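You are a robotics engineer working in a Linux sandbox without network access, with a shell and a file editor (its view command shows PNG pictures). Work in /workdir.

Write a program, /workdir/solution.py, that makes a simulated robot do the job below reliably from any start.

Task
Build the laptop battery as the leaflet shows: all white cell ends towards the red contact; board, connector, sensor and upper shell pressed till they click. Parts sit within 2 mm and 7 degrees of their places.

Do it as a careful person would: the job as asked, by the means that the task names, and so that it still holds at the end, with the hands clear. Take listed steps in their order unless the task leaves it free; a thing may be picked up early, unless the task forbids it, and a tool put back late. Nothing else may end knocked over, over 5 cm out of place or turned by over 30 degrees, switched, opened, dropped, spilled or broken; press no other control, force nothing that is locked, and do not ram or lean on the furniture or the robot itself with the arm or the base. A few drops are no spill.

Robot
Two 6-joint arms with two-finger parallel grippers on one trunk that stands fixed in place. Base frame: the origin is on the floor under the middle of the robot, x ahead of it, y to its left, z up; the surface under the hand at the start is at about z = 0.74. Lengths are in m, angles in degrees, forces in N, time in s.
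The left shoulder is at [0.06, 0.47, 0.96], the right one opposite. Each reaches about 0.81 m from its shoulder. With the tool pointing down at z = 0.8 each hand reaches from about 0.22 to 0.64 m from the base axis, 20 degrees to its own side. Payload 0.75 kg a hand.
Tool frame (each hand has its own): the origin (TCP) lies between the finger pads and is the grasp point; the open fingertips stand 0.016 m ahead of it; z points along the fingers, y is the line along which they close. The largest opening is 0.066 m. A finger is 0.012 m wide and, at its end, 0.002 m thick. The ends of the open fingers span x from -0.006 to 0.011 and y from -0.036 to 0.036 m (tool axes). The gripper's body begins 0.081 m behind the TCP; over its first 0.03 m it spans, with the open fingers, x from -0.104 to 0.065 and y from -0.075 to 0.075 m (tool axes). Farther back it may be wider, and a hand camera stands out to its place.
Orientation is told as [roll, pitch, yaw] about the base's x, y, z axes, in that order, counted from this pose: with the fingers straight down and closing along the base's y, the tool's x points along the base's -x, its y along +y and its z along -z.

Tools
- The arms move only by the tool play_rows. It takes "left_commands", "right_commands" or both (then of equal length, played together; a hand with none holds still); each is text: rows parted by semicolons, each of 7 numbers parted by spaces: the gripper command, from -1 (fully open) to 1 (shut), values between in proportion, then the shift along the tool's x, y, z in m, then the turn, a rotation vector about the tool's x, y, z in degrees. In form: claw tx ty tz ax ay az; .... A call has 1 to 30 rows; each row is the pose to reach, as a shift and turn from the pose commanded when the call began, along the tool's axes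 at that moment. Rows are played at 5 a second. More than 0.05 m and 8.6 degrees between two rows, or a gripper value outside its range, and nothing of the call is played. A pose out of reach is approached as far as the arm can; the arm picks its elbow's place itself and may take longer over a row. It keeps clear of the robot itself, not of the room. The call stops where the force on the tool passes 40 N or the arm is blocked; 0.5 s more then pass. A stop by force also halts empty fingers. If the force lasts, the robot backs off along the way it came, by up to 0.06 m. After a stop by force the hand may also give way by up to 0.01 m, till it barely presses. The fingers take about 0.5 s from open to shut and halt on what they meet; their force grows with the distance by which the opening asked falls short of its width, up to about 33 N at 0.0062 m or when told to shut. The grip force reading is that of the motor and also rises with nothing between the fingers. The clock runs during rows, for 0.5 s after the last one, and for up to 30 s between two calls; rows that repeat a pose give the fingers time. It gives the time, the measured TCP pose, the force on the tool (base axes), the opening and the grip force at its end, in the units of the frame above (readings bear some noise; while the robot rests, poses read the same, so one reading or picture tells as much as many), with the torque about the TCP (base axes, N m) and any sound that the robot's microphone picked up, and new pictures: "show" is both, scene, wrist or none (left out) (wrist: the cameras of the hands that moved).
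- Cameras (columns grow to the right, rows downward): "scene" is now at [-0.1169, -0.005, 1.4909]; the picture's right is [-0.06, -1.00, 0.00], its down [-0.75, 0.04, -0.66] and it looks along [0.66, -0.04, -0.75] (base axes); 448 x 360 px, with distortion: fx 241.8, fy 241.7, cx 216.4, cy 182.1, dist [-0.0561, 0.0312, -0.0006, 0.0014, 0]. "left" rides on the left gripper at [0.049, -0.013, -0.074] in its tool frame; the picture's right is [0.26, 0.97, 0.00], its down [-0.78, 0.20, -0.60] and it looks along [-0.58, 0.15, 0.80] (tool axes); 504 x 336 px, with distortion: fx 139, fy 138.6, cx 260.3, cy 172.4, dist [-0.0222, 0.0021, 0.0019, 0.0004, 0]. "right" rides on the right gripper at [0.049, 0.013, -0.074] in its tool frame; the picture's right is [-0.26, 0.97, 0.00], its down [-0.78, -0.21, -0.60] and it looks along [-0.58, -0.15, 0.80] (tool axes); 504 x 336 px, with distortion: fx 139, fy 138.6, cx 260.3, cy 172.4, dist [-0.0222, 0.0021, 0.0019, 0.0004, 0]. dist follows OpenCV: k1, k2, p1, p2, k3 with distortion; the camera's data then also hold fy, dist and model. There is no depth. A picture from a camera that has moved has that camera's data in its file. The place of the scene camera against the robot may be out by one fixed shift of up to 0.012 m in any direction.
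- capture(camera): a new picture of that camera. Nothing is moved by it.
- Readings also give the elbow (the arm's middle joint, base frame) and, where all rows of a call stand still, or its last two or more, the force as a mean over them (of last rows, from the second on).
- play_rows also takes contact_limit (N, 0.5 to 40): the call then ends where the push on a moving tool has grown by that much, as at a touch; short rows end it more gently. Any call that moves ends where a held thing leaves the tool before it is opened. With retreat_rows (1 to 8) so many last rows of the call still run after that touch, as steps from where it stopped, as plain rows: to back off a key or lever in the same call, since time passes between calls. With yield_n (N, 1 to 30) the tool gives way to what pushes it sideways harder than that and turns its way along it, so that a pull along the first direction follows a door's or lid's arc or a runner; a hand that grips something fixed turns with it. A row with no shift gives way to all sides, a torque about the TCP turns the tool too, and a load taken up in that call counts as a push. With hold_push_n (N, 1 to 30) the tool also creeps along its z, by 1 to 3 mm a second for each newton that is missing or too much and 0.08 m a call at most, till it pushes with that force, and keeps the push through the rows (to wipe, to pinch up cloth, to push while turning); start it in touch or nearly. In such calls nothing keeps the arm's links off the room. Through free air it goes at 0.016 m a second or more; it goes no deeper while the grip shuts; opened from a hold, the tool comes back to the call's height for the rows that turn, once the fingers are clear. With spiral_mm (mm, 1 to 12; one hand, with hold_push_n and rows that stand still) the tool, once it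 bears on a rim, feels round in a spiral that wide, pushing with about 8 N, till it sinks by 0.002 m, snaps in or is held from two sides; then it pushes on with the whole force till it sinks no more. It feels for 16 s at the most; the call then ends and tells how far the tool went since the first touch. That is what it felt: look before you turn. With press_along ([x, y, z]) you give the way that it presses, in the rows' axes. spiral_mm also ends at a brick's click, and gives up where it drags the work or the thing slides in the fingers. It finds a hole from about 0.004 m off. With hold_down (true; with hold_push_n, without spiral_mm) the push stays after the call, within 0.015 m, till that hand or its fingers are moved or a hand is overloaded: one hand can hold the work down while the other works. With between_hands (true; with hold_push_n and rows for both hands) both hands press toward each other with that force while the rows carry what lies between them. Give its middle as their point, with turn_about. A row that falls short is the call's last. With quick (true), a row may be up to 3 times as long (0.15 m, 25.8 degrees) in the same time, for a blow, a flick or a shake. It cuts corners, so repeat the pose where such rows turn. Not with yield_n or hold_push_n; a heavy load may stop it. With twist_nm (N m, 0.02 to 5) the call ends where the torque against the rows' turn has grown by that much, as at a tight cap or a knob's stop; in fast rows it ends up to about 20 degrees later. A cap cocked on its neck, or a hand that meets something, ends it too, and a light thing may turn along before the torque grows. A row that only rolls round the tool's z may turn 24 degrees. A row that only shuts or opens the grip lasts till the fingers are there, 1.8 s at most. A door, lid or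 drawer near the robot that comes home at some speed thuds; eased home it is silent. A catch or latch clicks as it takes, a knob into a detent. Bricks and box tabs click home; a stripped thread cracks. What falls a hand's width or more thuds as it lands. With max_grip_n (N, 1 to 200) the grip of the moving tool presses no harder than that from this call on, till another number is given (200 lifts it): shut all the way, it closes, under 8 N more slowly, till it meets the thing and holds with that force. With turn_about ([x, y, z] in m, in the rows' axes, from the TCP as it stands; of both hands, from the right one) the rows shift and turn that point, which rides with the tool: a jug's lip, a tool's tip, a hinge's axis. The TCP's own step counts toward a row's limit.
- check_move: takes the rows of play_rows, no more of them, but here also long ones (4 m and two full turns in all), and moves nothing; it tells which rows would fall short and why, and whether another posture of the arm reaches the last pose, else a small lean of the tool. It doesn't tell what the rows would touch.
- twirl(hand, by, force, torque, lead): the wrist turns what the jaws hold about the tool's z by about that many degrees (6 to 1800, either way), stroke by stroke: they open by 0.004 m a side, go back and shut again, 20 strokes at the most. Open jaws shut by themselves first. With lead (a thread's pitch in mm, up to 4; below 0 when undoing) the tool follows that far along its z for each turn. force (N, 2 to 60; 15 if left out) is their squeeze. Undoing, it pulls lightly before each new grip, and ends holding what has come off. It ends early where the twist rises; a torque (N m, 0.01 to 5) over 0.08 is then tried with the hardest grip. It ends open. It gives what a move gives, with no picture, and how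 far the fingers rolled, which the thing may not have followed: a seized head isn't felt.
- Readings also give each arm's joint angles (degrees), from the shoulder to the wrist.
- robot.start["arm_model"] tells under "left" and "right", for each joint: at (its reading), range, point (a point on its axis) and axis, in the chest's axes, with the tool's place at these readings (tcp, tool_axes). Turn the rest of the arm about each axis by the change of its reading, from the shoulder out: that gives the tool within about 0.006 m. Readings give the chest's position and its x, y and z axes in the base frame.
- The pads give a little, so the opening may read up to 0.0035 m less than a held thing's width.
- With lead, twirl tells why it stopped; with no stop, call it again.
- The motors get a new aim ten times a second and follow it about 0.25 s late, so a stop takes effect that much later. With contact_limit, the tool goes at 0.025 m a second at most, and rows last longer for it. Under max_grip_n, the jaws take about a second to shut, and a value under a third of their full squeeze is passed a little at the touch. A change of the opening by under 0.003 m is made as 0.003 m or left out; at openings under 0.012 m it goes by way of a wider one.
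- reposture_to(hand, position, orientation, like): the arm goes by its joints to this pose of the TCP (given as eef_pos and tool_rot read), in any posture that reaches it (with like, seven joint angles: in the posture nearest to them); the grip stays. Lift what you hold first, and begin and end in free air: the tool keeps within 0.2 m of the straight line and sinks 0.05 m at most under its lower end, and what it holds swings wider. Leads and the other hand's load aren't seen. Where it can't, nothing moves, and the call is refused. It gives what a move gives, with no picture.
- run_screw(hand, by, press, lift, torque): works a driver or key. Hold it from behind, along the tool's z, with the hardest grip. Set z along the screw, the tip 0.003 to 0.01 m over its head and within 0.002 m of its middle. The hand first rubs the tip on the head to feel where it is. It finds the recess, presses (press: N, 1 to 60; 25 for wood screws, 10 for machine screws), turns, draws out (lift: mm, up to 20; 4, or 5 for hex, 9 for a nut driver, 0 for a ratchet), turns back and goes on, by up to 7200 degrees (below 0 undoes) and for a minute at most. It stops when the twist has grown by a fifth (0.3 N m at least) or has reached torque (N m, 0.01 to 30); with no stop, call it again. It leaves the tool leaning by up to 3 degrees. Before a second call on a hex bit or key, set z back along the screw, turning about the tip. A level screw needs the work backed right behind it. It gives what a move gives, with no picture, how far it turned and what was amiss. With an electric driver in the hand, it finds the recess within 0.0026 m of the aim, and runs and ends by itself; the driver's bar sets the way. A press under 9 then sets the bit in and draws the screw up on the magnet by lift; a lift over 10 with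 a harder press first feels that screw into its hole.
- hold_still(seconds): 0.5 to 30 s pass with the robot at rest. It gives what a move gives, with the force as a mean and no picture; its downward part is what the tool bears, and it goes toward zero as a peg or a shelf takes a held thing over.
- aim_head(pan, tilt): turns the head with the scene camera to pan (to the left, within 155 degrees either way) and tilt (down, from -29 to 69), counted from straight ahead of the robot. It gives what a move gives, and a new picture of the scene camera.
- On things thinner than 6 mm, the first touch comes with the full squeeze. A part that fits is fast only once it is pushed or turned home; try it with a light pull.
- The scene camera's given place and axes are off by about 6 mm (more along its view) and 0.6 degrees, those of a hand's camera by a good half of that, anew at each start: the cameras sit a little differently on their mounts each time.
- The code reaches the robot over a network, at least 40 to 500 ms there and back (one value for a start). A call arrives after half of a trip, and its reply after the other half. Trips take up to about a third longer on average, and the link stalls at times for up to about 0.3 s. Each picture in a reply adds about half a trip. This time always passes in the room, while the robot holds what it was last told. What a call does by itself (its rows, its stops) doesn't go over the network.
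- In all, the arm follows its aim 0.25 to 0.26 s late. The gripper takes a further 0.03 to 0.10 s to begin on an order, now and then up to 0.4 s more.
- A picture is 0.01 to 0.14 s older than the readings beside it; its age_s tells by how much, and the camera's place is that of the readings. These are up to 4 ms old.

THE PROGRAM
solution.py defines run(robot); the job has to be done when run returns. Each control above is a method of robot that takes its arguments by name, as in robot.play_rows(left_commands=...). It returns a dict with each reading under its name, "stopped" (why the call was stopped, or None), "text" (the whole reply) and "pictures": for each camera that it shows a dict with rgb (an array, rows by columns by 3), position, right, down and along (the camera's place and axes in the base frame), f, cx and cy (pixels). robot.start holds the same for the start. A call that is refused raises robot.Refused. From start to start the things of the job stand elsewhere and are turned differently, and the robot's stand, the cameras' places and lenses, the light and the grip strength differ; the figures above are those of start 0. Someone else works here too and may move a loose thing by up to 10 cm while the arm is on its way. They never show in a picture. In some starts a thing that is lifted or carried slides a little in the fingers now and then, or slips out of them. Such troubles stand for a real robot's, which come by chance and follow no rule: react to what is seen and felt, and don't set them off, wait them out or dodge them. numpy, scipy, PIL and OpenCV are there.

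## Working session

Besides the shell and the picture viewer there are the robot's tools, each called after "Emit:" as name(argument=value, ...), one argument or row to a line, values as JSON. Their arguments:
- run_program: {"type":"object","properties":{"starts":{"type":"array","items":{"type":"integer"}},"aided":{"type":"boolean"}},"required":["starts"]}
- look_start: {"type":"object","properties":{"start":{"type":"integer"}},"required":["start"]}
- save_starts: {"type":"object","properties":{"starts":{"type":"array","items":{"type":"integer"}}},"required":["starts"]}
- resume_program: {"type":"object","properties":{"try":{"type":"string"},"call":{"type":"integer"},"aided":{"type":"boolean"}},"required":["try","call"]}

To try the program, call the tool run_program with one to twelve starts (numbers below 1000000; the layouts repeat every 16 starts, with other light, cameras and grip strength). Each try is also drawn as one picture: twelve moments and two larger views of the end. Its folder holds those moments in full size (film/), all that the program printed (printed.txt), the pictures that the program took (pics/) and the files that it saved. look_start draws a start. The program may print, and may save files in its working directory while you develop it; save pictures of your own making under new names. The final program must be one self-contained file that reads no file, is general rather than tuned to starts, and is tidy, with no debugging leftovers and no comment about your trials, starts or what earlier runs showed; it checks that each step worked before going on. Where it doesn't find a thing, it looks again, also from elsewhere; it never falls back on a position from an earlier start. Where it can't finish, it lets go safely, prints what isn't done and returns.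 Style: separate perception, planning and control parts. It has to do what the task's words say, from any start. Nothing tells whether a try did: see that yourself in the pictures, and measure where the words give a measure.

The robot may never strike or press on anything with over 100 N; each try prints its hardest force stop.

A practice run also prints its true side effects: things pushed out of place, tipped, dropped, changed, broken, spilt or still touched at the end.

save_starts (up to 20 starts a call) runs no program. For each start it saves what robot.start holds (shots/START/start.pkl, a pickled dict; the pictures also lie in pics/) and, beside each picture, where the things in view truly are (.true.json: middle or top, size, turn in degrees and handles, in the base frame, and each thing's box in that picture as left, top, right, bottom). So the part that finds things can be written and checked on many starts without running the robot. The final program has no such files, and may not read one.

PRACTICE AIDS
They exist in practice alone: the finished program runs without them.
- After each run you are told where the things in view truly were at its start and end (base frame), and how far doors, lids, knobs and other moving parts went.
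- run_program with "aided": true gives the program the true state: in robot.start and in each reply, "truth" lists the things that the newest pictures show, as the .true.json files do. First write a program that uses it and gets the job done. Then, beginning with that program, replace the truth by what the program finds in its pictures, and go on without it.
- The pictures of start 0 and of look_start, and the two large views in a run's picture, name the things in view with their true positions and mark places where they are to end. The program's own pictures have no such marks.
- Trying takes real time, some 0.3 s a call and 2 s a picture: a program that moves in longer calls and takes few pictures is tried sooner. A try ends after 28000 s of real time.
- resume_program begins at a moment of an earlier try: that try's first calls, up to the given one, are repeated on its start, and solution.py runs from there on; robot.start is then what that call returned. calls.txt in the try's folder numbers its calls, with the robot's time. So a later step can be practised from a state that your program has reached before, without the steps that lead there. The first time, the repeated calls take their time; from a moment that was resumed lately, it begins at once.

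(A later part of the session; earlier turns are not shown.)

```bash
cd /workdir; cat src/b_models.py src/c_fit.py
```

```text
# ======================================================================================
# What the things look like. Every part has its origin in its middle and, when it is in
# place, the axes of the base frame. Tones are told against a table of TABLE_TONE.
# ======================================================================================

TABLE_TONE = np.array([130.0, 130.0, 130.0])
GREY, DARK, BLACK, METAL = (122, 121, 121), (58, 58, 58), (45, 44, 43), (200, 196, 190)
RED, WHITE = (200, 70, 65), (225, 215, 200)


def finger_shape(side):
    """One finger of a shut gripper in the tool frame; its inner face is toed in."""
    def inner(x, z):
        return x, side * (0.1 + 0.102 * (16 - z)), z

    def outer(x, z):
        return x, side * (1.5 + 0.44 * (16 - max(z, -38))), z

    face = [(7.8, 16), (-2.1, 16), (-24.6, -45), (18.1, -38)]
    loop = [(19 + 6.8 * np.cos(a), -51.5 + 6.8 * np.sin(a)) for a in np.radians([-90, -60, -30, 0, 25, 50])]
    shape = Shape().box((-19, 17.3), (side * 6.8, side * 24.5), (-85, -57), BLACK, False)
    for corners in (face + [(-25.6, -57), (18.1, -57)], loop + [face[3], (0, -57)]):
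        shape.hull([f(*corner) for corner in corners for f in (inner, outer)], BLACK)
    return shape.lines([(inner(*face[0]), inner(*face[1])), (inner(*face[1]), inner(*face[2])),
                        (inner(*face[0]), inner(*face[3])), (outer(*face[0]), outer(*face[3])),
                        (inner(*face[0]), outer(*face[0])), (inner(1, -0.8), inner(-17.6, -53.7)),
                        (inner(1, -0.8), inner(9, -42))])


OPEN = 66.0
DOWN = np.diag([-1.0, 1, -1, 1])
TIP = shift(3, 0, 16)
FINGERS = {side: finger_shape(side) for side in (-1, 1)}


def fingers(tool, gap):
    return [(shape, tool @ shift(0, side * gap / 2, 0)) for side, shape in FINGERS.items()]




def grey(tone):
    return tone, tone, tone


def shell_shape():
    """The lower shell; its origin is on the table under its middle."""
    shape = Shape().box((-28, 15.75), (-112, 112), (0, 2.05), grey(108), False)
    shape.box((15.75, 28), (-112, 112), (0, 2.05), grey(52), False)
    shape.box((28, 34), (-112, 112), (-1, 0), grey(75), False)
    for k in (-1, 1):
        shape.box((k * 26.65, k * 28), (-112, 112), (0, 9), grey(105), False)
        shape.box((-28, 28), (k * 110.65, k * 112), (0, 9), grey(105), False)
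        shape.box((k * 25, k * 26.65), (-110.65, 110.65), (0, 11.1), grey(112), False)
        shape.box((-26.65, 26.65), (k * 109.1, k * 110.65), (0, 11.1), grey(112), False)
        shape.box((-25, 15.75), (k * 107.55, k * 109.1), (2.05, 8.25), DARK if k > 0 else RED)
    for x, y, z in (28, 112, (0, 9)), (26.65, 110.65, (9, 11.1)), (25, 109.1, (2.05, 11.1)):
        shape.lines(Shape().box((-x, x), (-y, y), z, GREY).edges)
    shape.box((15.75, 18), (-109.1, 109.1), (2.05, 11), GREY)
    for y in (-102.2, -99.45), (-82.75, -79.95), (-75.15, -72.4), (-37.7, -34), (-2.1, 0.6), (101.45, 104.2):
        shape.box((18, 25), y, (2.05, 9.7), grey(110))
    for y in (-70, 0, 70):
        shape.box((-6.1, -3.1), (y - 32.65, y + 32.65), (2.05, 10.5), grey(135))
        for k, x in itertools.product((-1, 1), ((-25, -23.2), (13.95, 15.75))):
            shape.box(x, (y + k * 32.65, y + k * 31.1), (2.05, 4), grey(70))
    return shape


def nest_shape():
    shape = Shape().box((34.15, 39.55), (-113, 113), (0, 4.25), METAL)
    for k in (-1, 1):
        for x in (-34.15, 34.15), (34.15, 39.55):
            shape.box(x, (k * 113, k * 128), (0, 4.25), METAL)
        for x in (-34.15, -28.87), (28.87, 34.15):
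            shape.box(x, (k * 96.3, k * 113), (0, 4.25), METAL)
    return shape


SHELL, NEST = shell_shape(), nest_shape()
SHELL_SOLID = Shape().box((-28, 28), (-112, 112), (0, 11.1), GREY).box((-34, 39.5), (-128, 128), (0, 4.25), GREY)
FLOOR, RIM = 2.05, 11.1


class Kind:
    """A kind of part: its looks, its half sizes, its places in the lower shell (x, y, turn),
    and the turns of it that change nothing."""

    def __init__(self, name, shape, half, places, alike=(np.eye(4),), base=FLOOR):
        self.name, self.shape, self.half, self.alike = name, shape, np.array(half, float), np.array(alike)
        self.places = [shift(x, y, base + half[2]) @ turn(Z, angle) for x, y, angle in places]
        self.corners = (2 * Shape.CORNERS - 1) * self.half
        self.solid = Shape().hull(np.concatenate(shape.corners), GREY)


def contact(name, colour, places):
    shape = Shape().box((-2, 2), (-20, 20), (-9, 9), colour)
    for k in (-1, 1):
        shape.patch(2 * k, (-16.8, 16.8), (-6.8, 5.3), 0.4 * np.array(colour) + 85)
    return Kind(name, shape, (2, 20, 9), [(-4.6, y, 90) for y in places], (np.eye(4), turn(Z, 180)))


def board_shape():
    shape = Shape().box((-2, 2), (-50, 50), (-4.5, 9), (205, 175, 55)).box((-3, 3), (-50, 50), (-9, -4.5), grey(68))
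    for y in (-32, 0, 32):
        shape.patch(-2, (y - 7, y + 7), (-2.7, 5.8), grey(78))
    return shape


MINUS = contact("minus contact", grey(50), [105])
BRIDGE = contact("bridge contact", WHITE, [35, -35])
PLUS = contact("plus contact", RED, [-105])
BOARD = Kind("control board", board_shape(), (2, 50, 9), [(21.5, 51.0, 0)])
CONNECTOR = Kind("connector", Shape().box((-3, 3), (-17, 17), (-12, 12), (80, 115, 195)), (3, 17, 12),
                 [(21.5, -55.05, 0)])
SENSOR = Kind("heat sensor", Shape().box((-3, 3), (-8, 8), (-9, 9), (230, 130, 60))
              .patch(-3, (-4.9, 4.9), (-2.4, 5.6), (190, 185, 180)), (3, 8, 9), [(21.5, -91.1, 0)])
CELL = Kind("battery cell", Rod(9, (-32.5, -23.7, 32.5), (WHITE, (65, 155, 90))), (9, 32.5, 9),
            [(x, y, 0) for x in (6.35, -15.55) for y in (70, 0, -70)], [turn(Y, a) for a in range(0, 360, 10)])
LID = Kind("upper battery shell", Shape().box((-28, 28), (-112, 112), (-7.5, 7.5), grey(114))
           .patch((-20.05, 14.15), (-25.4, 95.15), 7.5, (235, 230, 225))
           .patch((17.8, 25.3), (-72.4, -37.7), 7.5, BLACK), (28, 112, 7.5), [(0, 0, 0)], base=9.0)
CONTACTS = MINUS, BRIDGE, PLUS
KINDS = *CONTACTS, BOARD, CONNECTOR, SENSOR, CELL, LID
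# ======================================================================================
# Perception: pictures, and the fitting of shapes to their edges
# ======================================================================================

class View:
    """One picture with its lens and the believed pose of its camera."""

    def __init__(self, picture, blur=1.0):
        self.lens = np.array([[picture["f"], 0, picture["cx"]],
                              [0, picture["fy"], picture["cy"]], [0, 0, 1]])
        self.dist = np.array(picture["dist"], float)
        axes = np.array([picture["right"], picture["down"], picture["along"]], float).T
        self.told = pose(Rotation.from_matrix(axes).as_matrix(),
                         1000 * np.array(picture["position"]))
        self.pose = self.told.copy()
        self.rgb = np.asarray(picture["rgb"], np.float32)
        self.height, self.width = self.rgb.shape[:2]
        self.blur = blur
        self._slopes = {}

    def pixels(self, points):
        """Pixels of points that are given in the camera's frame."""
        depth = np.maximum(points[..., 2], 1.0)
        x, y = points[..., 0] / depth, points[..., 1] / depth
        k1, k2, p1, p2, k3 = self.dist
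        r2 = np.minimum(x * x + y * y, 9.0)
        gain = 1 + r2 * (k1 + r2 * (k2 + r2 * k3))
        u = x * gain + 2 * p1 * x * y + p2 * (r2 + 2 * x * x)
        v = y * gain + p1 * (r2 + 2 * y * y) + 2 * p2 * x * y
        return np.stack([u, v], -1) * self.lens.diagonal()[:2] + self.lens[:2, 2]

    def project(self, points):
        return self.pixels(apply(inv(self.pose), points))

    def rays(self, pixels):
        """Directions, in the base frame, in which pixels look."""
        flat = cv2.undistortPointsIter(np.array(pixels, float).reshape(-1, 1, 2), self.lens,
                                       self.dist, None, None, (3, 20, 1e-6)).reshape(-1, 2)
        return np.c_[flat, np.ones(len(flat))] @ self.pose[:3, :3].T

    def on_level(self, pixels, z):
        rays, eye = self.rays(pixels), self.pose[:3, 3]
        return eye + rays * ((z - eye[2]) / rays[:, 2:])

    def inside(self, pixels, margin=3):
        return ((pixels > margin) & (pixels < np.array([self.width, self.height]) - 1 - margin)).all(-1)

    def slopes(self, smooth):
        """The picture's gradient (rows, columns, direction, colour), a pixel weight that
        evens out strong and faint edges, and the local brightness."""
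        if smooth not in self._slopes:
            soft = cv2.GaussianBlur(self.rgb, (0, 0), smooth)
            slope = np.stack(np.gradient(soft, axis=(1, 0)), 2)
            step = np.sqrt((slope ** 2).sum((2, 3))) * 2.5 * self.width_of_edge(smooth)
            step = cv2.GaussianBlur(cv2.dilate(step, np.ones((5, 5))), (0, 0), 1.5)
            level = cv2.GaussianBlur(self.rgb.mean(2), (0, 0), 3)
            self._slopes[smooth] = slope, 1 / (step + 25), level
        return self._slopes[smooth]

    def width_of_edge(self, smooth):
        return np.sqrt(self.blur ** 2 + smooth ** 2 + 1 / 3)


def cast(bodies, eye, rays, shrink=0.0):
    """Depth and shaded colour of what rays meet among (shape, pose) pairs."""
    first = np.full(len(rays), np.inf)
    colour = np.tile(TABLE_TONE, (len(rays), 1))
    for shape, T in bodies:
        centre = T[:3, 3] - eye
        near = np.flatnonzero(centre @ centre - (rays @ centre) ** 2 / (rays ** 2).sum(1) < shape.radius ** 2)
        if len(near):
            t, tone, normal = shape.cast(-centre @ T[:3, :3], rays[near] @ T[:3, :3], shrink)
            hit = t < first[near]
            first[near[hit]] = t[hit]
            colour[near[hit]] = tone[hit] * (0.45 + 0.55 * np.maximum(normal[hit] @ T[2, :3], 0))[:, None]
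    return first, colour


class Outline:
    """Points along the visible edges of some bodies, grouped into short pieces, each with
    the contrast that the bodies' colours let one expect."""

    STEP, PIECE = 1.0, 9

    def __init__(self, view, bodies, others=(), reach=260.0):
        self.view = view
        self.eyes = [apply(inv(T), view.pose[:3, 3]) for _, T in bodies]
        edges = self.edges(bodies)
        probe = view.pixels(edges[:, :1] + np.linspace(0, 1, 9)[:, None] * np.diff(edges, axis=1))
        pace = np.linalg.norm(np.diff(probe, axis=1), axis=2).clip(1e-3, 150)
        run = np.c_[np.zeros(len(pace)), pace.cumsum(1)]
        count = np.ceil(run[:, -1] / self.STEP).astype(int)
        self.edge = np.repeat(np.arange(len(edges)), count)
        self.along = np.concatenate([np.interp((np.arange(n) + 0.5) / n * r[-1], r, np.linspace(0, 1, 9))
                                     for n, r in zip(count, run)])
        self.part = 1.0 / count[self.edge]
        self.length = run[self.edge, -1] * self.part
        self.piece = self.edge * 1000 + np.concatenate([np.arange(n) * max(1, round(n / self.PIECE)) // n
                                                        for n in count])
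        points = self.points(edges)
        self.keep((points[:, 2] > 12) & view.inside(view.pixels(points), 4)
                  & (np.linalg.norm(points, axis=1) < reach))
        eye, scene = view.pose[:3, 3], list(bodies) + list(others)
        rays = apply(view.pose, self.points(edges)) - eye
        self.keep(cast(scene, eye, rays, 0.03)[0] > 1)
        if not len(self.edge):
            self.expected = np.zeros((0, 3))
            return
        pixels, normals = self.locate(edges)
        first, count = np.unique(self.piece, return_index=True, return_counts=True)[1:]
        middle = first + count // 2
        ahead, behind = (cast(scene, eye, view.rays(pixels[middle] + side * normals[middle]))[1]
                         for side in (0.15, -0.15))
        self.expected = 2 * (ahead - behind) / (ahead + behind).mean(1, keepdims=True)

    def keep(self, chosen):
        self.edge, self.along = self.edge[chosen], self.along[chosen]
        self.part, self.length = self.part[chosen], self.length[chosen]
        self.piece = np.unique(self.piece[chosen], return_inverse=True)[1]

    def edges(self, bodies):
        camera = inv(self.view.pose)
        return np.concatenate([apply(camera @ T, shape.outline(eye))
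                               for (shape, T), eye in zip(bodies, self.eyes)])

    def points(self, edges, ahead=0.0):
        t = (self.along + ahead * self.part)[:, None]
        return edges[self.edge, 0] * (1 - t) + edges[self.edge, 1] * t

    def locate(self, edges):
        pixels = self.view.pixels(self.points(edges))
        run = self.view.pixels(self.points(edges, 0.1)) - pixels
        normals = run[:, ::-1] * [1, -1]
        return pixels, normals / (np.linalg.norm(normals, axis=1, keepdims=True) + 1e-12)

    def scores(self, points, normals, chosen, smooth):
        """From -1 to 1, for each of a stack of placings of the chosen points: how well the
        picture shows the expected contrasts there."""
        view = self.view
        slope, weight, _ = view.slopes(smooth)
        size = np.linalg.norm(self.expected, axis=1, keepdims=True)
        wanted = (self.expected / (size + 1.0))[self.piece[chosen]].astype(np.float32)
        at = view.pixels(points).astype(np.float32)
        total = 0.0
        for k in (0, 1):
            seen = cv2.remap(slope[:, :, k] * weight[..., None], at, None, cv2.INTER_LINEAR)
            total += seen.reshape(len(at), -1) @ (wanted * normals[:, k:k + 1]).ravel()
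        return total * 2.5 * view.width_of_edge(smooth) / (np.linalg.norm(wanted, axis=1).sum() + 1e-6)

    def agreement(self, bodies, smooth=0.6):
        if len(self.edge) < 10:
            return 0.0
        edges = self.edges(bodies)
        return float(self.scores(self.points(edges)[None], self.locate(edges)[1], slice(None), smooth)[0])

    def linearise(self, place, x, spread):
        """Some of the points, their normals, and how they move for each parameter's spread."""
        size = np.linalg.norm(self.expected, axis=1)[self.piece]
        chosen = np.flatnonzero(size >= min(0.3, np.median(size)))
        chosen = chosen[::1 + len(chosen) // 400]
        edges = self.edges(place(x))
        points, normals = self.points(edges)[chosen], self.locate(edges)[1][chosen]
        moves = np.stack([self.points(self.edges(place(x + 0.01 * e)))[chosen] - points for e in np.diag(spread)])
        across = ((self.view.pixels(points + moves) - self.view.pixels(points)) * normals).sum(2)
        return chosen, points, normals, 100 * moves, 100 * across

    def equations(self, place, x, smooth):
        """Normal equations for a step of the parameters x of place(x). The picture's gradient
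        is explained by blurred edges whose contrasts are solved for along with the step."""
        view, size = self.view, len(x)
        slope, weight, level = view.slopes(smooth)
        pixels, normals = self.locate(self.edges(place(x)))
        moves = np.stack([((view.pixels(self.points(self.edges(place(x + 0.01 * e)))) - pixels) * normals).sum(1)
                          for e in np.eye(size)], 1) * 100
        width = view.width_of_edge(smooth)
        radius = int(np.ceil(2.4 * width))
        grid = np.array([g for g in itertools.product(range(-radius, radius + 1), repeat=2)
                         if np.hypot(*g) <= radius + 0.5])
        near = np.rint(pixels).astype(int)[:, None] + grid
        offset = near - pixels[:, None]
        bell = np.exp(-(offset ** 2).sum(2) / (2 * width ** 2)) / (2 * np.pi * width ** 2)
        bell *= self.length[:, None] * view.inside(near, 0)
        flank = bell * (offset * normals[:, None]).sum(2) / width ** 2
        cells, row = np.unique(near[..., 1].clip(0, view.height - 1) * view.width
                               + near[..., 0].clip(0, view.width - 1), return_inverse=True)
        row = (2 * row.reshape(bell.shape)[..., None] + [0, 1]).ravel()
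        starts = np.arange(len(pixels) + 1) * 2 * len(grid)

        def spread(values):
            return sparse.csc_matrix(((values[..., None] * normals[:, None]).ravel(), row, starts),
                                     (2 * len(cells), len(pixels)))

        member = sparse.csr_matrix((np.ones(len(pixels)), self.piece, np.arange(len(pixels) + 1)))
        drawn, moved = (spread(bell) @ member).tocsr(), spread(flank)
        seen = slope.reshape(-1, 2, 3)[cells].reshape(-1, 3)
        even = np.repeat(weight.ravel()[cells], 2) * 3.3
        centre = near[:, len(grid) // 2]
        bright = member.T @ level[centre[:, 1].clip(0, view.height - 1),
                                  centre[:, 0].clip(0, view.width - 1)] / np.bincount(self.piece)
        likely = self.expected * bright[:, None]
        firm = 1 / (0.6 * np.linalg.norm(likely, axis=1) + 0.15 * bright + 3) ** 2
        trust = even
        for _ in range(2):
            weighted = sparse.diags(trust) @ drawn
            solver = splu((weighted.T @ weighted + sparse.diags(firm)).tocsc())
            contrast = solver.solve(weighted.T @ (seen * trust[:, None]) + firm[:, None] * likely)
            left = seen - drawn @ contrast
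            used, misfit = trust, (left ** 2).sum(1) * even ** 2
            trust = even / np.sqrt(1 + np.repeat(misfit[::2] + misfit[1::2], 2) * width ** 2 / 0.2)
        H, g = np.zeros((size, size)), np.zeros(size)
        for k in range(3):
            J = (moved @ (contrast[self.piece, k:k + 1] * moves)) * used[:, None]
            cross = weighted.T @ J
            H += J.T @ J - cross.T @ solver.solve(cross)
            g += J.T @ (left[:, k] * used)
        return H, g


class Fit:
    """Fits parameters, which are expected within `spread` of zero, to pictures. A sight is a
    view, a function from the parameters to (shape, pose) pairs, and bodies that may hide them."""

    def __init__(self, sights, spread, x=None, reach=260.0):
        self.sights, self.spread, self.reach = sights, np.asarray(spread, float), reach
        self.x = np.zeros(len(spread)) if x is None else np.array(x, float)
        self.information = np.zeros((len(spread), len(spread)))
        self.agreement = self.length = 0.0

    def outlines(self):
        found = [(Outline(view, place(self.x), others, self.reach), place) for view, place, others in self.sights]
        return [(outline, place) for outline, place in found if len(outline.edge) >= 10]

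    def search(self, scales=(3.0, 1.6, 0.8), swarm=1500):
        """Move to the best agreement that a swarm finds as it is narrowed scale by scale."""
        parts = [(outline, *outline.linearise(place, self.x, self.spread)) for outline, place in self.outlines()]
        if not parts:
            return self
        chance, size = np.random.default_rng(len(parts[0][2])), len(self.x)
        across = np.concatenate([part[-1] for part in parts], 1)
        steps = np.r_[np.zeros((1, size)), chance.normal(size=(swarm, size))]
        for scale in np.repeat(scales, 3):
            score = np.mean([outline.scores(points + np.tensordot(steps, moves, 1), normals, chosen, scale)
                             for outline, chosen, points, normals, moves, _ in parts], 0)
            best = steps[np.argsort(0.002 * ((steps + self.x / self.spread) ** 2).sum(1) - score)[:20]]
            tight = 4 * np.eye(size) + across @ across.T * size / (across.shape[1] * scale ** 2)
            noise = chance.normal(size=(300, size)) @ np.linalg.inv(np.linalg.cholesky(tight))
            steps = np.r_[best, np.repeat(best, 15, 0) + noise]
        self.x = self.x + best[0] * self.spread
        return self

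    def refine(self, smoothing=(1.0, 0.6)):
        prior = np.diag(self.spread ** -2.0)
        for smooth in smoothing:
            outlines = self.outlines()
            for _ in range(5 if outlines else 0):
                H, g = map(sum, zip(*(outline.equations(place, self.x, smooth) for outline, place in outlines)))
                step = np.linalg.solve(H + prior, g - prior @ self.x)
                self.x, self.information = self.x + 1.2 * step, H
                if step @ H @ step < 1.0:
                    break
        self.length = sum(len(outline.edge) for outline, _ in outlines)
        self.agreement = sum(len(outline.edge) * outline.agreement(place(self.x))
                             for outline, place in outlines) / max(self.length, 1)
        return self

    @property
    def covariance(self):
        return np.linalg.inv(self.information + np.diag(self.spread ** -2.0))


def likeness(view, bodies, others=(), border=4.0):
    """From -1 to 1: how well the colours on and round the first body are the expected ones."""
    shape, T = bodies[0]
    pixels = view.project(apply(T, np.concatenate(shape.corners)))
    hull = cv2.convexHull(np.rint(pixels).clip(-999, 999).astype(np.int32))
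    mask = cv2.fillConvexPoly(np.zeros((view.height, view.width), np.uint8), hull, 1)
    mask = cv2.dilate(mask, np.ones((2 * int(border) + 1,) * 2))
    at = np.argwhere(mask)[:, ::-1]
    if len(at) < 12:
        return 0.0
    at = at[::1 + len(at) // 1500]
    rays, eye = view.rays(at), view.pose[:3, 3]
    (depth, expected), hidden = cast(bodies, eye, rays), cast(others, eye, rays)[0]
    free = ~(hidden < depth)
    if np.isfinite(depth[free]).sum() < max(6, 0.25 * np.isfinite(depth).sum()):
        return 0.0
    a, b = (c[free] - c[free].mean(0) for c in (expected, view.rgb[at[:, 1], at[:, 0]]))
    return float((a * b).sum() / np.sqrt((a * a).sum() * (b * b).sum() + 1e-6))
```

```bash
cd /workdir; cat src/d_find.py src/e_kin.py
```

```text
# ======================================================================================
# Perception: what is known of the things on the table
# ======================================================================================

class Part:
    """One part: loose, held by an arm, or seated in the lower shell."""

    def __init__(self, kind, T):
        self.kind, self.lying = kind, T
        self.holder = self.in_hand = None
        self.seated, self.failed = False, []

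    @property
    def pose(self):
        return self.holder.tool @ self.in_hand if self.holder else self.lying


def calibrate_camera(arm, views):
    """Find how the camera truly sits on the hand, from the fingers in its pictures."""
    def sight(view):
        return view, lambda x: fingers(view.pose @ inv(arm.mount @ from_vector(x)), view.gap), ()

    fit = Fit([sight(view) for view in views], [3, 3, 9, 0.35, 0.35, 0.35]).search().search((1.6, 0.8), 300).refine()
    trace_fit("mount " + arm.side, fit)  #dev
    arm.mount = arm.mount @ from_vector(fit.x)
    for view in views:
        view.pose = view.tool @ arm.mount
    return fit.agreement


class Bench:
    """The lower shell in its nest, which all positions are told against, and the parts."""

    def __init__(self):
        self.shell, self.play, self.parts = None, np.zeros(3), []

    def seat(self, place):
        return self.shell @ place

    def nest(self, play):
        return self.shell @ from_vector([play[0], play[1], 0, 0, 0, play[2]])

    def around(self, view, but=None):
        """The bodies that may hide something in a hand's picture, or lie behind it."""
        return fingers(view.tool, view.gap) + [(part.kind.shape, part.pose) for part in self.parts if part is not but]

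    def register(self, arm, view, wide=False):
        """Correct the arm's calibration by the shell and its nest in the newest picture."""
        doubt, tool = arm.calibration.doubt(), view.tool
        seated = [(part.kind.shape, part.pose) for part in self.parts if part.seated]

        def place(x):
            back = about(tool, -doubt @ x[:6])
            return [(SHELL, back @ self.shell), (NEST, back @ self.nest(self.play + x[6:]))]

        fit = Fit([(view, place, self.around(view))], [1] * 6 + [0.3, 0.3, 0.1], reach=330.0 if wide else 240.0)
        if wide:
            fit.search((6.0, 3.0, 1.6), 4000)
        fit.search((1.6, 0.8), 300).refine()
        trace_fit("shell " + arm.side, fit)  #dev
        if fit.agreement < 0.2 or fit.length < 300:
            return False
        found = np.linalg.solve(doubt, to_vector(inv(from_vector(-doubt @ fit.x[:6]))))
        floor = np.linalg.inv(doubt) * 0.05
        covariance = np.linalg.inv(np.eye(6) + np.linalg.inv(4 * fit.covariance[:6, :6] + floor @ floor.T))
        arm.calibration.learn(found, covariance)
        self.play = (self.play + fit.x[6:]).clip(-1.5, 1.5)
        view.tool = arm.tool
        view.pose = view.tool @ arm.mount
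        return True

    def locate(self, part, views, spread):
        """Fit a part that lies free to pictures of it."""
        start = part.lying
        centre = shift(start[:3, 3])

        def place(x):
            return [(part.kind.shape, about(centre, x) @ start)]

        sights = [(view, place, self.around(view, part) + [(SHELL, self.shell)]) for view in views]
        fit = Fit(sights, spread).search(swarm=600).refine()
        trace_fit("locate " + part.kind.name, fit)  #dev
        part.lying = place(fit.x)[0][1]
        return fit

    def locate_held(self, part, view, spread):
        """Fit the way in which a part sits in the fingers; the spread is told at their tips."""
        start = part.in_hand

        def place(x):
            return [(part.kind.shape, view.tool @ about(TIP, x) @ start)]

        fit = Fit([(view, place, self.around(view, part) + [(SHELL, self.shell)])], spread).search(swarm=400).refine()
        trace_fit("held " + part.kind.name, fit)  #dev
        part.in_hand = about(TIP, fit.x) @ start
        return fit

    def locate_offered(self, part, taker, views, spread):
        """Where the taking arm sees a part that the other hand holds, told in its own calibration."""
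        giver, start = part.holder, part.lying
        centre = shift(start[:3, 3])

        def place(x):
            T = about(centre, x[:6]) @ start
            return [(part.kind.shape, T)] + fingers(T @ inv(about(TIP, x[6:]) @ part.in_hand), giver.gap + 1)

        fit = Fit([(view, place, fingers(view.tool, view.gap)) for view in views],
                  np.r_[spread, 0.7, 0.3, 0.7, 2, 2, 1]).search().refine()
        trace_fit("offered " + part.kind.name, fit)  #dev
        part.lying = place(fit.x)[0][1]
        return fit
# ======================================================================================
# Kinematics, and where the tool truly is
# ======================================================================================

class Chain:
    """Kinematics of one arm. The joints are waist, shoulder, elbow, forearm roll, wrist
    pitch and wrist roll; all functions take stacks of postures or poses."""

    UPPER, FORE, HAND = np.array([59.5, 0.0, 300.0]), 300.0, 200.0
    LOW = np.array([-170, -100, 24, -170, 10, -171])
    HIGH = np.array([170, 68.5, 170, 170, 122, 171])

    def __init__(self, shoulder):
        self.shoulder = np.asarray(shoulder, float)

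    @staticmethod
    def spin(axis, angles):
        c, s = np.cos(np.radians(angles)), np.sin(np.radians(angles))
        i, j = (axis + 1) % 3, (axis + 2) % 3
        R = np.zeros(np.shape(angles) + (3, 3))
        R[..., axis, axis], R[..., i, i], R[..., j, j], R[..., j, i], R[..., i, j] = 1, c, c, s, -s
        return R

    def forward(self, q):
        q = np.moveaxis(np.asarray(q, float), -1, 0)
        waist = self.spin(2, q[0])
        fore = waist @ self.spin(1, q[1] + q[2])
        R = fore @ self.spin(2, q[3]) @ self.spin(1, q[4]) @ self.spin(2, q[5])
        T = np.zeros(R.shape[:-2] + (4, 4))
        T[..., :3, :3], T[..., 3, 3] = R, 1
        T[..., :3, 3] = (self.shoulder + waist @ self.spin(1, q[1]) @ self.UPPER
                         + self.FORE * fore[..., 2] + self.HAND * R[..., 2])
        return T

    def inverse(self, T):
        """Postures for tool poses. A pose beyond the reach gives an elbow below its range."""
        R = T[..., :3, :3]
        x, y, z = np.moveaxis(T[..., :3, 3] - self.HAND * R[..., 2] - self.shoulder, -1, 0)
        upper, offset = np.linalg.norm(self.UPPER), np.arctan2(self.UPPER[0], self.UPPER[2])
        cos = ((x * x + y * y + z * z - upper ** 2 - self.FORE ** 2) / (2 * upper * self.FORE)).clip(-1, 1)
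        bend = np.arccos(cos)
        lift = np.arctan2(np.hypot(x, y), z) - np.arctan2(self.FORE * np.sin(bend), upper + self.FORE * cos)
        waist, shoulder, elbow = np.degrees([np.arctan2(y, x), lift - offset, bend + offset])
        M = np.swapaxes(self.spin(2, waist) @ self.spin(1, shoulder + elbow), -1, -2) @ R
        wrist = np.degrees([np.arctan2(M[..., 1, 2], M[..., 0, 2]), np.arccos(M[..., 2, 2].clip(-1, 1)),
                            np.arctan2(M[..., 2, 1], -M[..., 2, 0])])
        return np.stack([waist, shoulder, elbow, *wrist], -1)

    def margin(self, q):
        """Degrees that are left to the nearest joint limit."""
        return np.minimum(q - self.LOW, self.HIGH - q).min(-1)


class Calibration:
    """A Kalman filter for how the true tool pose differs from the read one: joint offsets, a
    shift of the shoulder and of the tool, sag, and a rest that holds only near one posture."""

    LASTING = np.array([1.4, 0.4, 0.5, 3.0, 2.5, 2.5, 10.0, 10.0, 3.0, 1.0, 0.7, 1.0, 0.4, 0.4, 0.5])
    LOCAL = np.array([0.7, 0.7, 0.7, 0.3, 0.3, 0.3])

    def __init__(self, chain):
        self.chain, self.q = chain, np.zeros(6)
        self.x = np.zeros(21)
        self.P = np.diag(np.r_[self.LASTING, self.LOCAL] ** 2)

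    @staticmethod
    def offsets(q, x):
        upper, fore, hand = np.sin(np.radians([q[..., 1], q[..., 1] + q[..., 2], q[..., 1] + q[..., 2] + q[..., 4]]))
        load = np.stack([0 * fore, 0.6 * (upper + fore) - 1, fore - 1, 0 * fore, hand, 0 * fore], -1)
        return x[:6] + load * x[[12, 12, 13, 13, 14, 14]]

    def tool(self, q, x=None):
        """The true tool pose at these joint readings."""
        x = self.x if x is None else x
        return shift(x[6:9]) @ self.chain.forward(q + self.offsets(q, x)) @ shift(x[9:12]) @ from_vector(x[15:])

    def posture(self, T):
        """The joint readings at which the tool truly has that pose."""
        x = self.x
        q = self.chain.inverse(shift(-x[6:9]) @ T @ inv(shift(x[9:12]) @ from_vector(x[15:])))
        return q - self.offsets(q - self.offsets(q, x), x)

    def margin(self, T):
        return self.chain.margin(self.posture(T))

    def move_to(self, q):
        keep = np.r_[np.ones(15), np.full(6, np.exp(-np.linalg.norm((q - self.q) / [20, 20, 30, 60, 60, 90])))]
        self.q, self.x = q, self.x * keep
        self.P = self.P * np.outer(keep, keep) + np.diag(np.r_[np.zeros(15), self.LOCAL ** 2] * (1 - keep ** 2))

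    def jacobian(self):
        back = inv(self.tool(self.q))
        return np.array([to_vector(back @ self.tool(self.q, self.x + 0.01 * e)) for e in np.eye(21)]).T * 100

    def doubt(self):
        """A matrix that turns six unit normal numbers into an error of the tool pose."""
        J = self.jacobian()
        return np.linalg.cholesky(J @ self.P @ J.T + np.eye(6) * 0.02 ** 2)

    def learn(self, found, covariance):
        """Take in what a picture told about those six numbers."""
        gain = self.P @ self.jacobian().T @ np.linalg.inv(self.doubt()).T
        self.x = self.x + gain @ found
        self.P = self.P - gain @ (np.eye(6) - covariance) @ gain.T


class Lag:
    """A Kalman filter for how far each joint rests from its command: it sags under the arm's
    weight, and friction holds it back against the way that it last went."""

    USUAL = np.array([[0, 0, 0.08, 0], [0, -1.0, 0.15, 0.85], [0, -0.4, 0.2, 0.2],
                      [0, 0, 0.12, 0], [0, -0.1, 0.23, 0], [0, 0, 0.14, 0]])
    DOUBT = np.array([[0.1, 0, 0.1, 0], [0.2, 0.7, 0.1, 0.3], [0.2, 0.4, 0.1, 0.15],
                      [0.1, 0, 0.1, 0], [0.2, 0.3, 0.1, 0], [0.1, 0, 0.1, 0]])

    def __init__(self):
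        self.x, self.P = self.USUAL.copy(), self.DOUBT[:, None] ** 2 * np.eye(4)

    @staticmethod
    def terms(q, way):
        upper, fore, hand = np.sin(np.radians([q[1] + 11, q[1] + q[2], q[1] + q[2] + q[4]]))
        load = np.array([0, 0.7 * upper + 0.3 * fore, fore, 0, hand, 0])
        return np.c_[np.ones(6), load, way, way * load]

    def expected(self, q, way):
        return (self.terms(q, way) * self.x).sum(1)

    def learn(self, q, way, lag, travelled):
        self.P = self.P + np.diag([1, 0, 0.05, 0]) * (0.07 ** 2 + 0.1 ** 2 * min(travelled / 20, 1))
        terms = self.terms(q, way)
        spread = np.einsum("jab,jb->ja", self.P, terms)
        gain = spread / ((spread * terms).sum(1, keepdims=True) + 0.15 ** 2)
        self.x = self.x + gain * np.clip(lag - self.expected(q, way), -1, 1)[:, None]
        self.P = self.P - gain[:, :, None] * spread[:, None]
```

```bash
cd /workdir; cat src/f_plan.py src/g_arm.py
```

```text
# ======================================================================================
# Planning: grasps, room for the hand, and ways through the air
# ======================================================================================

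def finger_points():
    """Points on the surface of one shut finger."""
    return np.array([(x, y, z) for z in (16, 13, 10, 7, 3, -2, -8, -16, -26, -38, -55)
                     for x in np.linspace(max(-2.1 - 0.37 * (16 - z), -25.6), 7.8 + 0.19 * (16 - z) + 5 * (z < -40), 4)
                     for y in (0.1 + 0.102 * (16 - z), 1.5 + 0.44 * (16 - max(z, -38)))])


FINGER_POINTS = finger_points()
BODY = Shape().box((-104, 68), (-75, 75), (-125, -79), BLACK).box((-45, 45), (-45, 45), (-240, -111), BLACK)
BODY_POINTS = np.array([(x, y, z) for x in np.linspace(-104, 68, 8) for y in np.linspace(-75, 75, 7)
                        for z in (-79, -125)] + [(x, y, z) for x in (-45, 45) for y in (-45, 45) for z in (-170, -240)])


def finger_cloud(openings):
    """The points of both fingers, for each opening."""
    one = FINGER_POINTS + np.multiply.outer(np.asarray(openings, float) / 2, Y)[..., None, :]
    return np.concatenate([one, one * [1, -1, 1]], -2)


def hand_solids(tool, opening):
    return fingers(tool, opening) + [(BODY, tool)]


def clearance(points, solids):
    """The least distance of each set of points from the table and from (shape, pose) solids."""
    least = points[..., 2].min(-1) - TABLE_Z
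    low, high = points.reshape(-1, 3).min(0) - 15, points.reshape(-1, 3).max(0) + 15
    for shape, T in solids:
        corners = apply(T, np.concatenate(shape.corners))
        if (corners.max(0) > low).all() and (corners.min(0) < high).all():
            least = np.minimum(least, shape.clearance(apply(inv(T), points)).min(-1))
    return least


def pointing(tip, yaw=0.0, lean=0.0, towards=0.0):
    """The tool pose with the fingertips at a place, pointing down and, by lean, towards a heading."""
    return shift(tip) @ turn(Z, towards) @ turn(Y, -lean) @ turn(Z, yaw - towards) @ DOWN @ inv(TIP)


class Grasps:
    """The ways to hold a kind of part: tool poses in the part's frame, with the width between
    the fingers and a cost for being off the middle or aslant."""

    def __init__(self, kind):
        half, found = kind.half, []
        for close, entry, side in itertools.product(range(3), range(3), (-1, 1)):
            if close == entry or half[close] > 29 or (kind in (CELL, LID) and (close, entry, side) != (0, 2, 1)):
                continue
            along = 3 - close - entry
            last = half[along] - 5
            offsets = [0, -last, last] if last < 15 else [k * d for d in range(0, int(last) + 1, 10) for k in {1, -1 if d else 1}]
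            across, normal = np.eye(3)[close], side * np.eye(3)[entry]
            for lean, offset, flip in itertools.product(range(-40, 41, 10), offsets, (-1, 1)):
                corner = 5 * abs(np.sin(np.radians(lean)))
                depth = min({CELL: 12.0, LID: 9.0}.get(kind, 7.0), 2 * half[entry] - 0.6 - corner)
                ahead = apply(turn(across, lean), -normal)
                tip = normal * (half[entry] - depth) + offset * np.eye(3)[along]
                axes = np.c_[np.cross(flip * across, ahead), flip * across, ahead]
                slant = lean * abs(lean) / 35 ** 2 if half[entry] > 4 else lean * abs(lean) / 25 ** 2
                found.append((pose(axes, tip) @ inv(TIP), 2 * half[close], abs(slant) + (offset / (half[along] + 10)) ** 2))
        self.tools, self.widths, self.costs = map(np.array, zip(*found))


GRASPS = {kind: Grasps(kind) for kind in KINDS}


def spread_for(width):
    """The opening with which fingers come to a part of that width."""
    return np.minimum(width + 12, OPEN)


class Planner:
    """Plans within what the bench knows."""

    def __init__(self, bench, arms):
        self.bench, self.arms = bench, arms

    def other(self, arm):
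        return self.arms[1] if arm is self.arms[0] else self.arms[0]

    def solids(self, but=None):
        return [(SHELL_SOLID, self.bench.shell)] + [(part.kind.solid, part.pose) for part in self.bench.parts
                                                    if part is not but and not part.holder]

    def stand_cost(self, arm, tools, openings, but=None, tight=0.3):
        """What it costs to have the tool at these poses; infinite where it cannot be."""
        margin = np.minimum(arm.calibration.margin(tools), arm.calibration.margin(shift(0, 0, 20) @ tools) + 1)
        cost = np.full(len(tools), np.inf)
        able = np.flatnonzero((margin > 2) & (tools[:, 2, 2] < -0.66))
        if len(able):
            solids, chosen = self.solids(but), tools[able]
            near = finger_cloud(np.broadcast_to(openings, len(tools))[able])
            floor = apply(chosen, near)[..., 2].min(1) - TABLE_Z
            tips = clearance(apply(chosen, near) + [0, 0, 0], solids)
            body = clearance(apply(chosen, BODY_POINTS), solids)
            beside = np.where(tips < floor - 1e-6, tips, 9.0)
            cost[able] = np.where((floor > -2.5) & (beside > tight) & (body > 6),
                                  1.5 / (1 + np.abs(beside)) ** 2 + 8 / np.abs(body) + 3 / margin[able]
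                                  + 3 * (1 + chosen[:, 2, 2]), np.inf)
        return cost

    def route(self, arm, goal, opening=None):
        """Joint postures from where the arm is to a pose, high enough to pass over everything."""
        start, end = arm.q, arm.calibration.posture(goal)
        for height in (40, 80, 130):
            vias = [start, self.raised(arm, start, height), self.raised(arm, end, height), end]
            path = np.concatenate([self.joint_steps(arm, a, b) for a, b in zip(vias, vias[1:])])
            return path

    @staticmethod
    def raised(arm, q, height):
        """The posture with the shoulder drawn back till the hand is that high over the table."""
        q = np.array(q)
        while q[1] > -30 and apply(arm.calibration.tool(q), [[3, 0, 16]])[0, 2] < TABLE_Z + 60 + height:
            q[1] -= 1
        return q

    @staticmethod
    def joint_steps(arm, a, b):
        sweep = arm.chain.forward(a + np.linspace(0, 1, 13)[:, None] * (b - a))
        length, angle = np.sum([distance(A, B) for A, B in zip(sweep, sweep[1:])], 0)
        count = int(max(length / 40, angle / 7.5)) + 1
        return a + np.linspace(0, 1, count + 1)[1:, None] * (b - a)

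    @staticmethod
    def hands_apart(giving, width, taking, other_width):
        """How much room two hands leave each other on one part, while either is open."""
        room = np.inf
        for hands in (((giving, width), (taking, spread_for(other_width))),
                      ((giving, spread_for(width)), (taking, other_width))):
            for (tool, opening), other in itertools.permutations(hands):
                for shape, T in hand_solids(*other):
                    local, big = inv(T) @ tool, shape is BODY
                    room = min(room, shape.clearance(apply(local, finger_cloud(opening))).min() - 6 * big,
                               shape.clearance(apply(local, BODY_POINTS)).min() - 6 - 6 * big)
        return room

    def meeting(self, giver, giving, taking):
        """A pose in the air for a part, at which both hands can hold it; or None."""
        chance, taker = np.random.default_rng(0), self.other(giver)
        poses = np.tile(np.eye(4), (6000, 1, 1))
        poses[:, :3, :3] = Rotation.random(len(poses), chance).as_matrix()
        poses[:, :3, 3] = chance.uniform((330, -50, 890), (430, 50, 980), (len(poses), 3))
        cost = np.zeros(len(poses))
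        for arm, grasp in (giver, giving), (taker, taking):
            tools = poses @ grasp
            margin = np.minimum(arm.calibration.margin(tools), arm.calibration.margin(tools @ shift(0, 0, -50)))
            able = (margin > 6) & (tools[:, 2, 2] < -0.2) & (tools[:, 1, 2] * arm.sign < -0.3)
            cost += np.where(able, 10 / np.abs(margin) + (1 + tools[:, 2, 2]) ** 2 + abs(tools[:, 0, 2] - 0.2), np.inf)
        return poses[cost.argmin()] if np.isfinite(cost.min()) else None
# ======================================================================================
# Control of one arm
# ======================================================================================

class Trouble(Exception):
    """A step did not go as planned."""


class Arm:
    """Moves one arm so that its tool truly gets where it is wanted, and takes its pictures."""

    def __init__(self, robot, side):
        self.robot, self.side, self.sign = robot, side, 1 if side == "left" else -1
        shoulder = np.add(robot.start["chest position"], robot.start["arm_model"][side]["point"][1])
        self.chain = Chain(1000 * shoulder)
        self.calibration, self.lag = Calibration(self.chain), Lag()
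        self.way, self.opening, self.command = np.zeros(6), OPEN, None
        self.read(robot.start)
        self.mount, self.blur = inv(self.told) @ View(robot.start["pictures"][side]).told, 0.6
        self.clicks = 0

    def read(self, reply):
        turned = Rotation.from_euler("xyz", reply[self.side + "_tool_rot"], degrees=True).as_matrix()
        self.told = pose(turned, 1000 * np.array(reply[self.side + "_eef_pos"])) @ DOWN
        self.q = self.chain.inverse(self.told)
        self.gap = 1000 * reply[self.side + "_finger_gap"]
        self.calibration.move_to(self.q)
        self.reply = reply

    @property
    def tool(self):
        return self.calibration.tool(self.q)

    def anchor(self):
        """Rows count from the commanded pose, which is known only after a move to a given pose."""
        self.command = shift(0, 0, 5) @ self.told
        while self.chain.margin(self.chain.inverse(self.command)) < 1:
            self.command = shift(2 * unit(self.chain.shoulder - self.command[:3, 3])) @ self.command
        angles = Rotation.from_matrix((self.command @ DOWN)[:3, :3]).as_euler("xyz", degrees=True)
        self.read(self.robot.reposture_to(hand=self.side, position=self.command[:3, 3] / 1000, orientation=angles,
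                                          like=self.reply[self.side + "_joint angles"]))

    def commands(self, postures):
        """Commanded poses, near enough to each other, that make up for sag and friction."""
        poses, last = [self.command], self.q
        for q in postures:
            self.way = np.where(abs(q - last) > 0.04, np.sign(q - last), self.way)
            goal = np.clip(q + self.lag.expected(q, self.way), Chain.LOW - 3, Chain.HIGH + 2)
            poses += between(poses[-1], self.chain.forward(goal), 48, 8.4)
            last = q
        return poses[1:]

    def run(self, postures, rest=1, free=True, show=False):
        """Pass through joint postures. In free air, the rest of the lag is learnt."""
        if self.command is None:
            self.anchor()
        start, poses = self.q, self.commands(postures)
        poses += [poses[-1] if poses else self.command] * (rest + show)
        while poses:
            steps = [to_vector(inv(self.command) @ T) for T in poses[:20]]
            rows = ";".join("%.4f %.6f %.6f %.6f %.4f %.4f %.4f" % (1 - 2 * self.opening / OPEN, *v[:3] / 1000, *v[3:])
                            for v in steps)
            self.command, poses = poses[len(steps) - 1], poses[len(steps):]
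            extra = {"show": "wrist"} if show and not poses else {}
            reply = self.robot.play_rows(**{self.side + "_commands": rows}, **extra)
            self.read(reply)
            trace_call(self, free)  #dev
            self.clicks += "click" in reply["text"]
            if reply["stopped"]:
                self.command = None
                raise Trouble("the %s arm was stopped: %s" % (self.side, reply["stopped"]))
        if free and len(postures):
            self.lag.learn(self.q, self.way, self.chain.inverse(self.command) - self.q, abs(self.q - start).max())
        return self.view() if show else None

    def view(self):
        picture = self.reply["pictures"].get(self.side) or self.robot.capture(camera=self.side)["pictures"][self.side]
        view = View(picture, self.blur)
        view.tool, view.gap = self.tool, self.gap
        view.pose = view.tool @ self.mount
        return view

    def through(self, poses, **how):
        """Pass through true tool poses."""
        return self.run(self.calibration.posture(np.array(poses)), **how)

    def move(self, goal, step=30.0, **how):
        return self.through(between(self.tool, goal, step), **how)

    def miss(self, goal, point=TIP):
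        """From where a point of the tool is to where it would be at the goal."""
        return (goal @ point)[:3, 3] - (self.tool @ point)[:3, 3]

    def settle(self, goal, tolerance=0.8, point=TIP, tries=4):
        """The joints stick and slip, so a pose is approached again until it is met."""
        for _ in range(tries):
            if np.linalg.norm(self.miss(goal, point) / tolerance) < 1:
                return True
            self.move(goal)
        return np.linalg.norm(self.miss(goal, point) / tolerance) < 1

    def grip(self, opening, rest=2, show=False):
        self.opening = opening
        return self.run([], rest, show=show)
```

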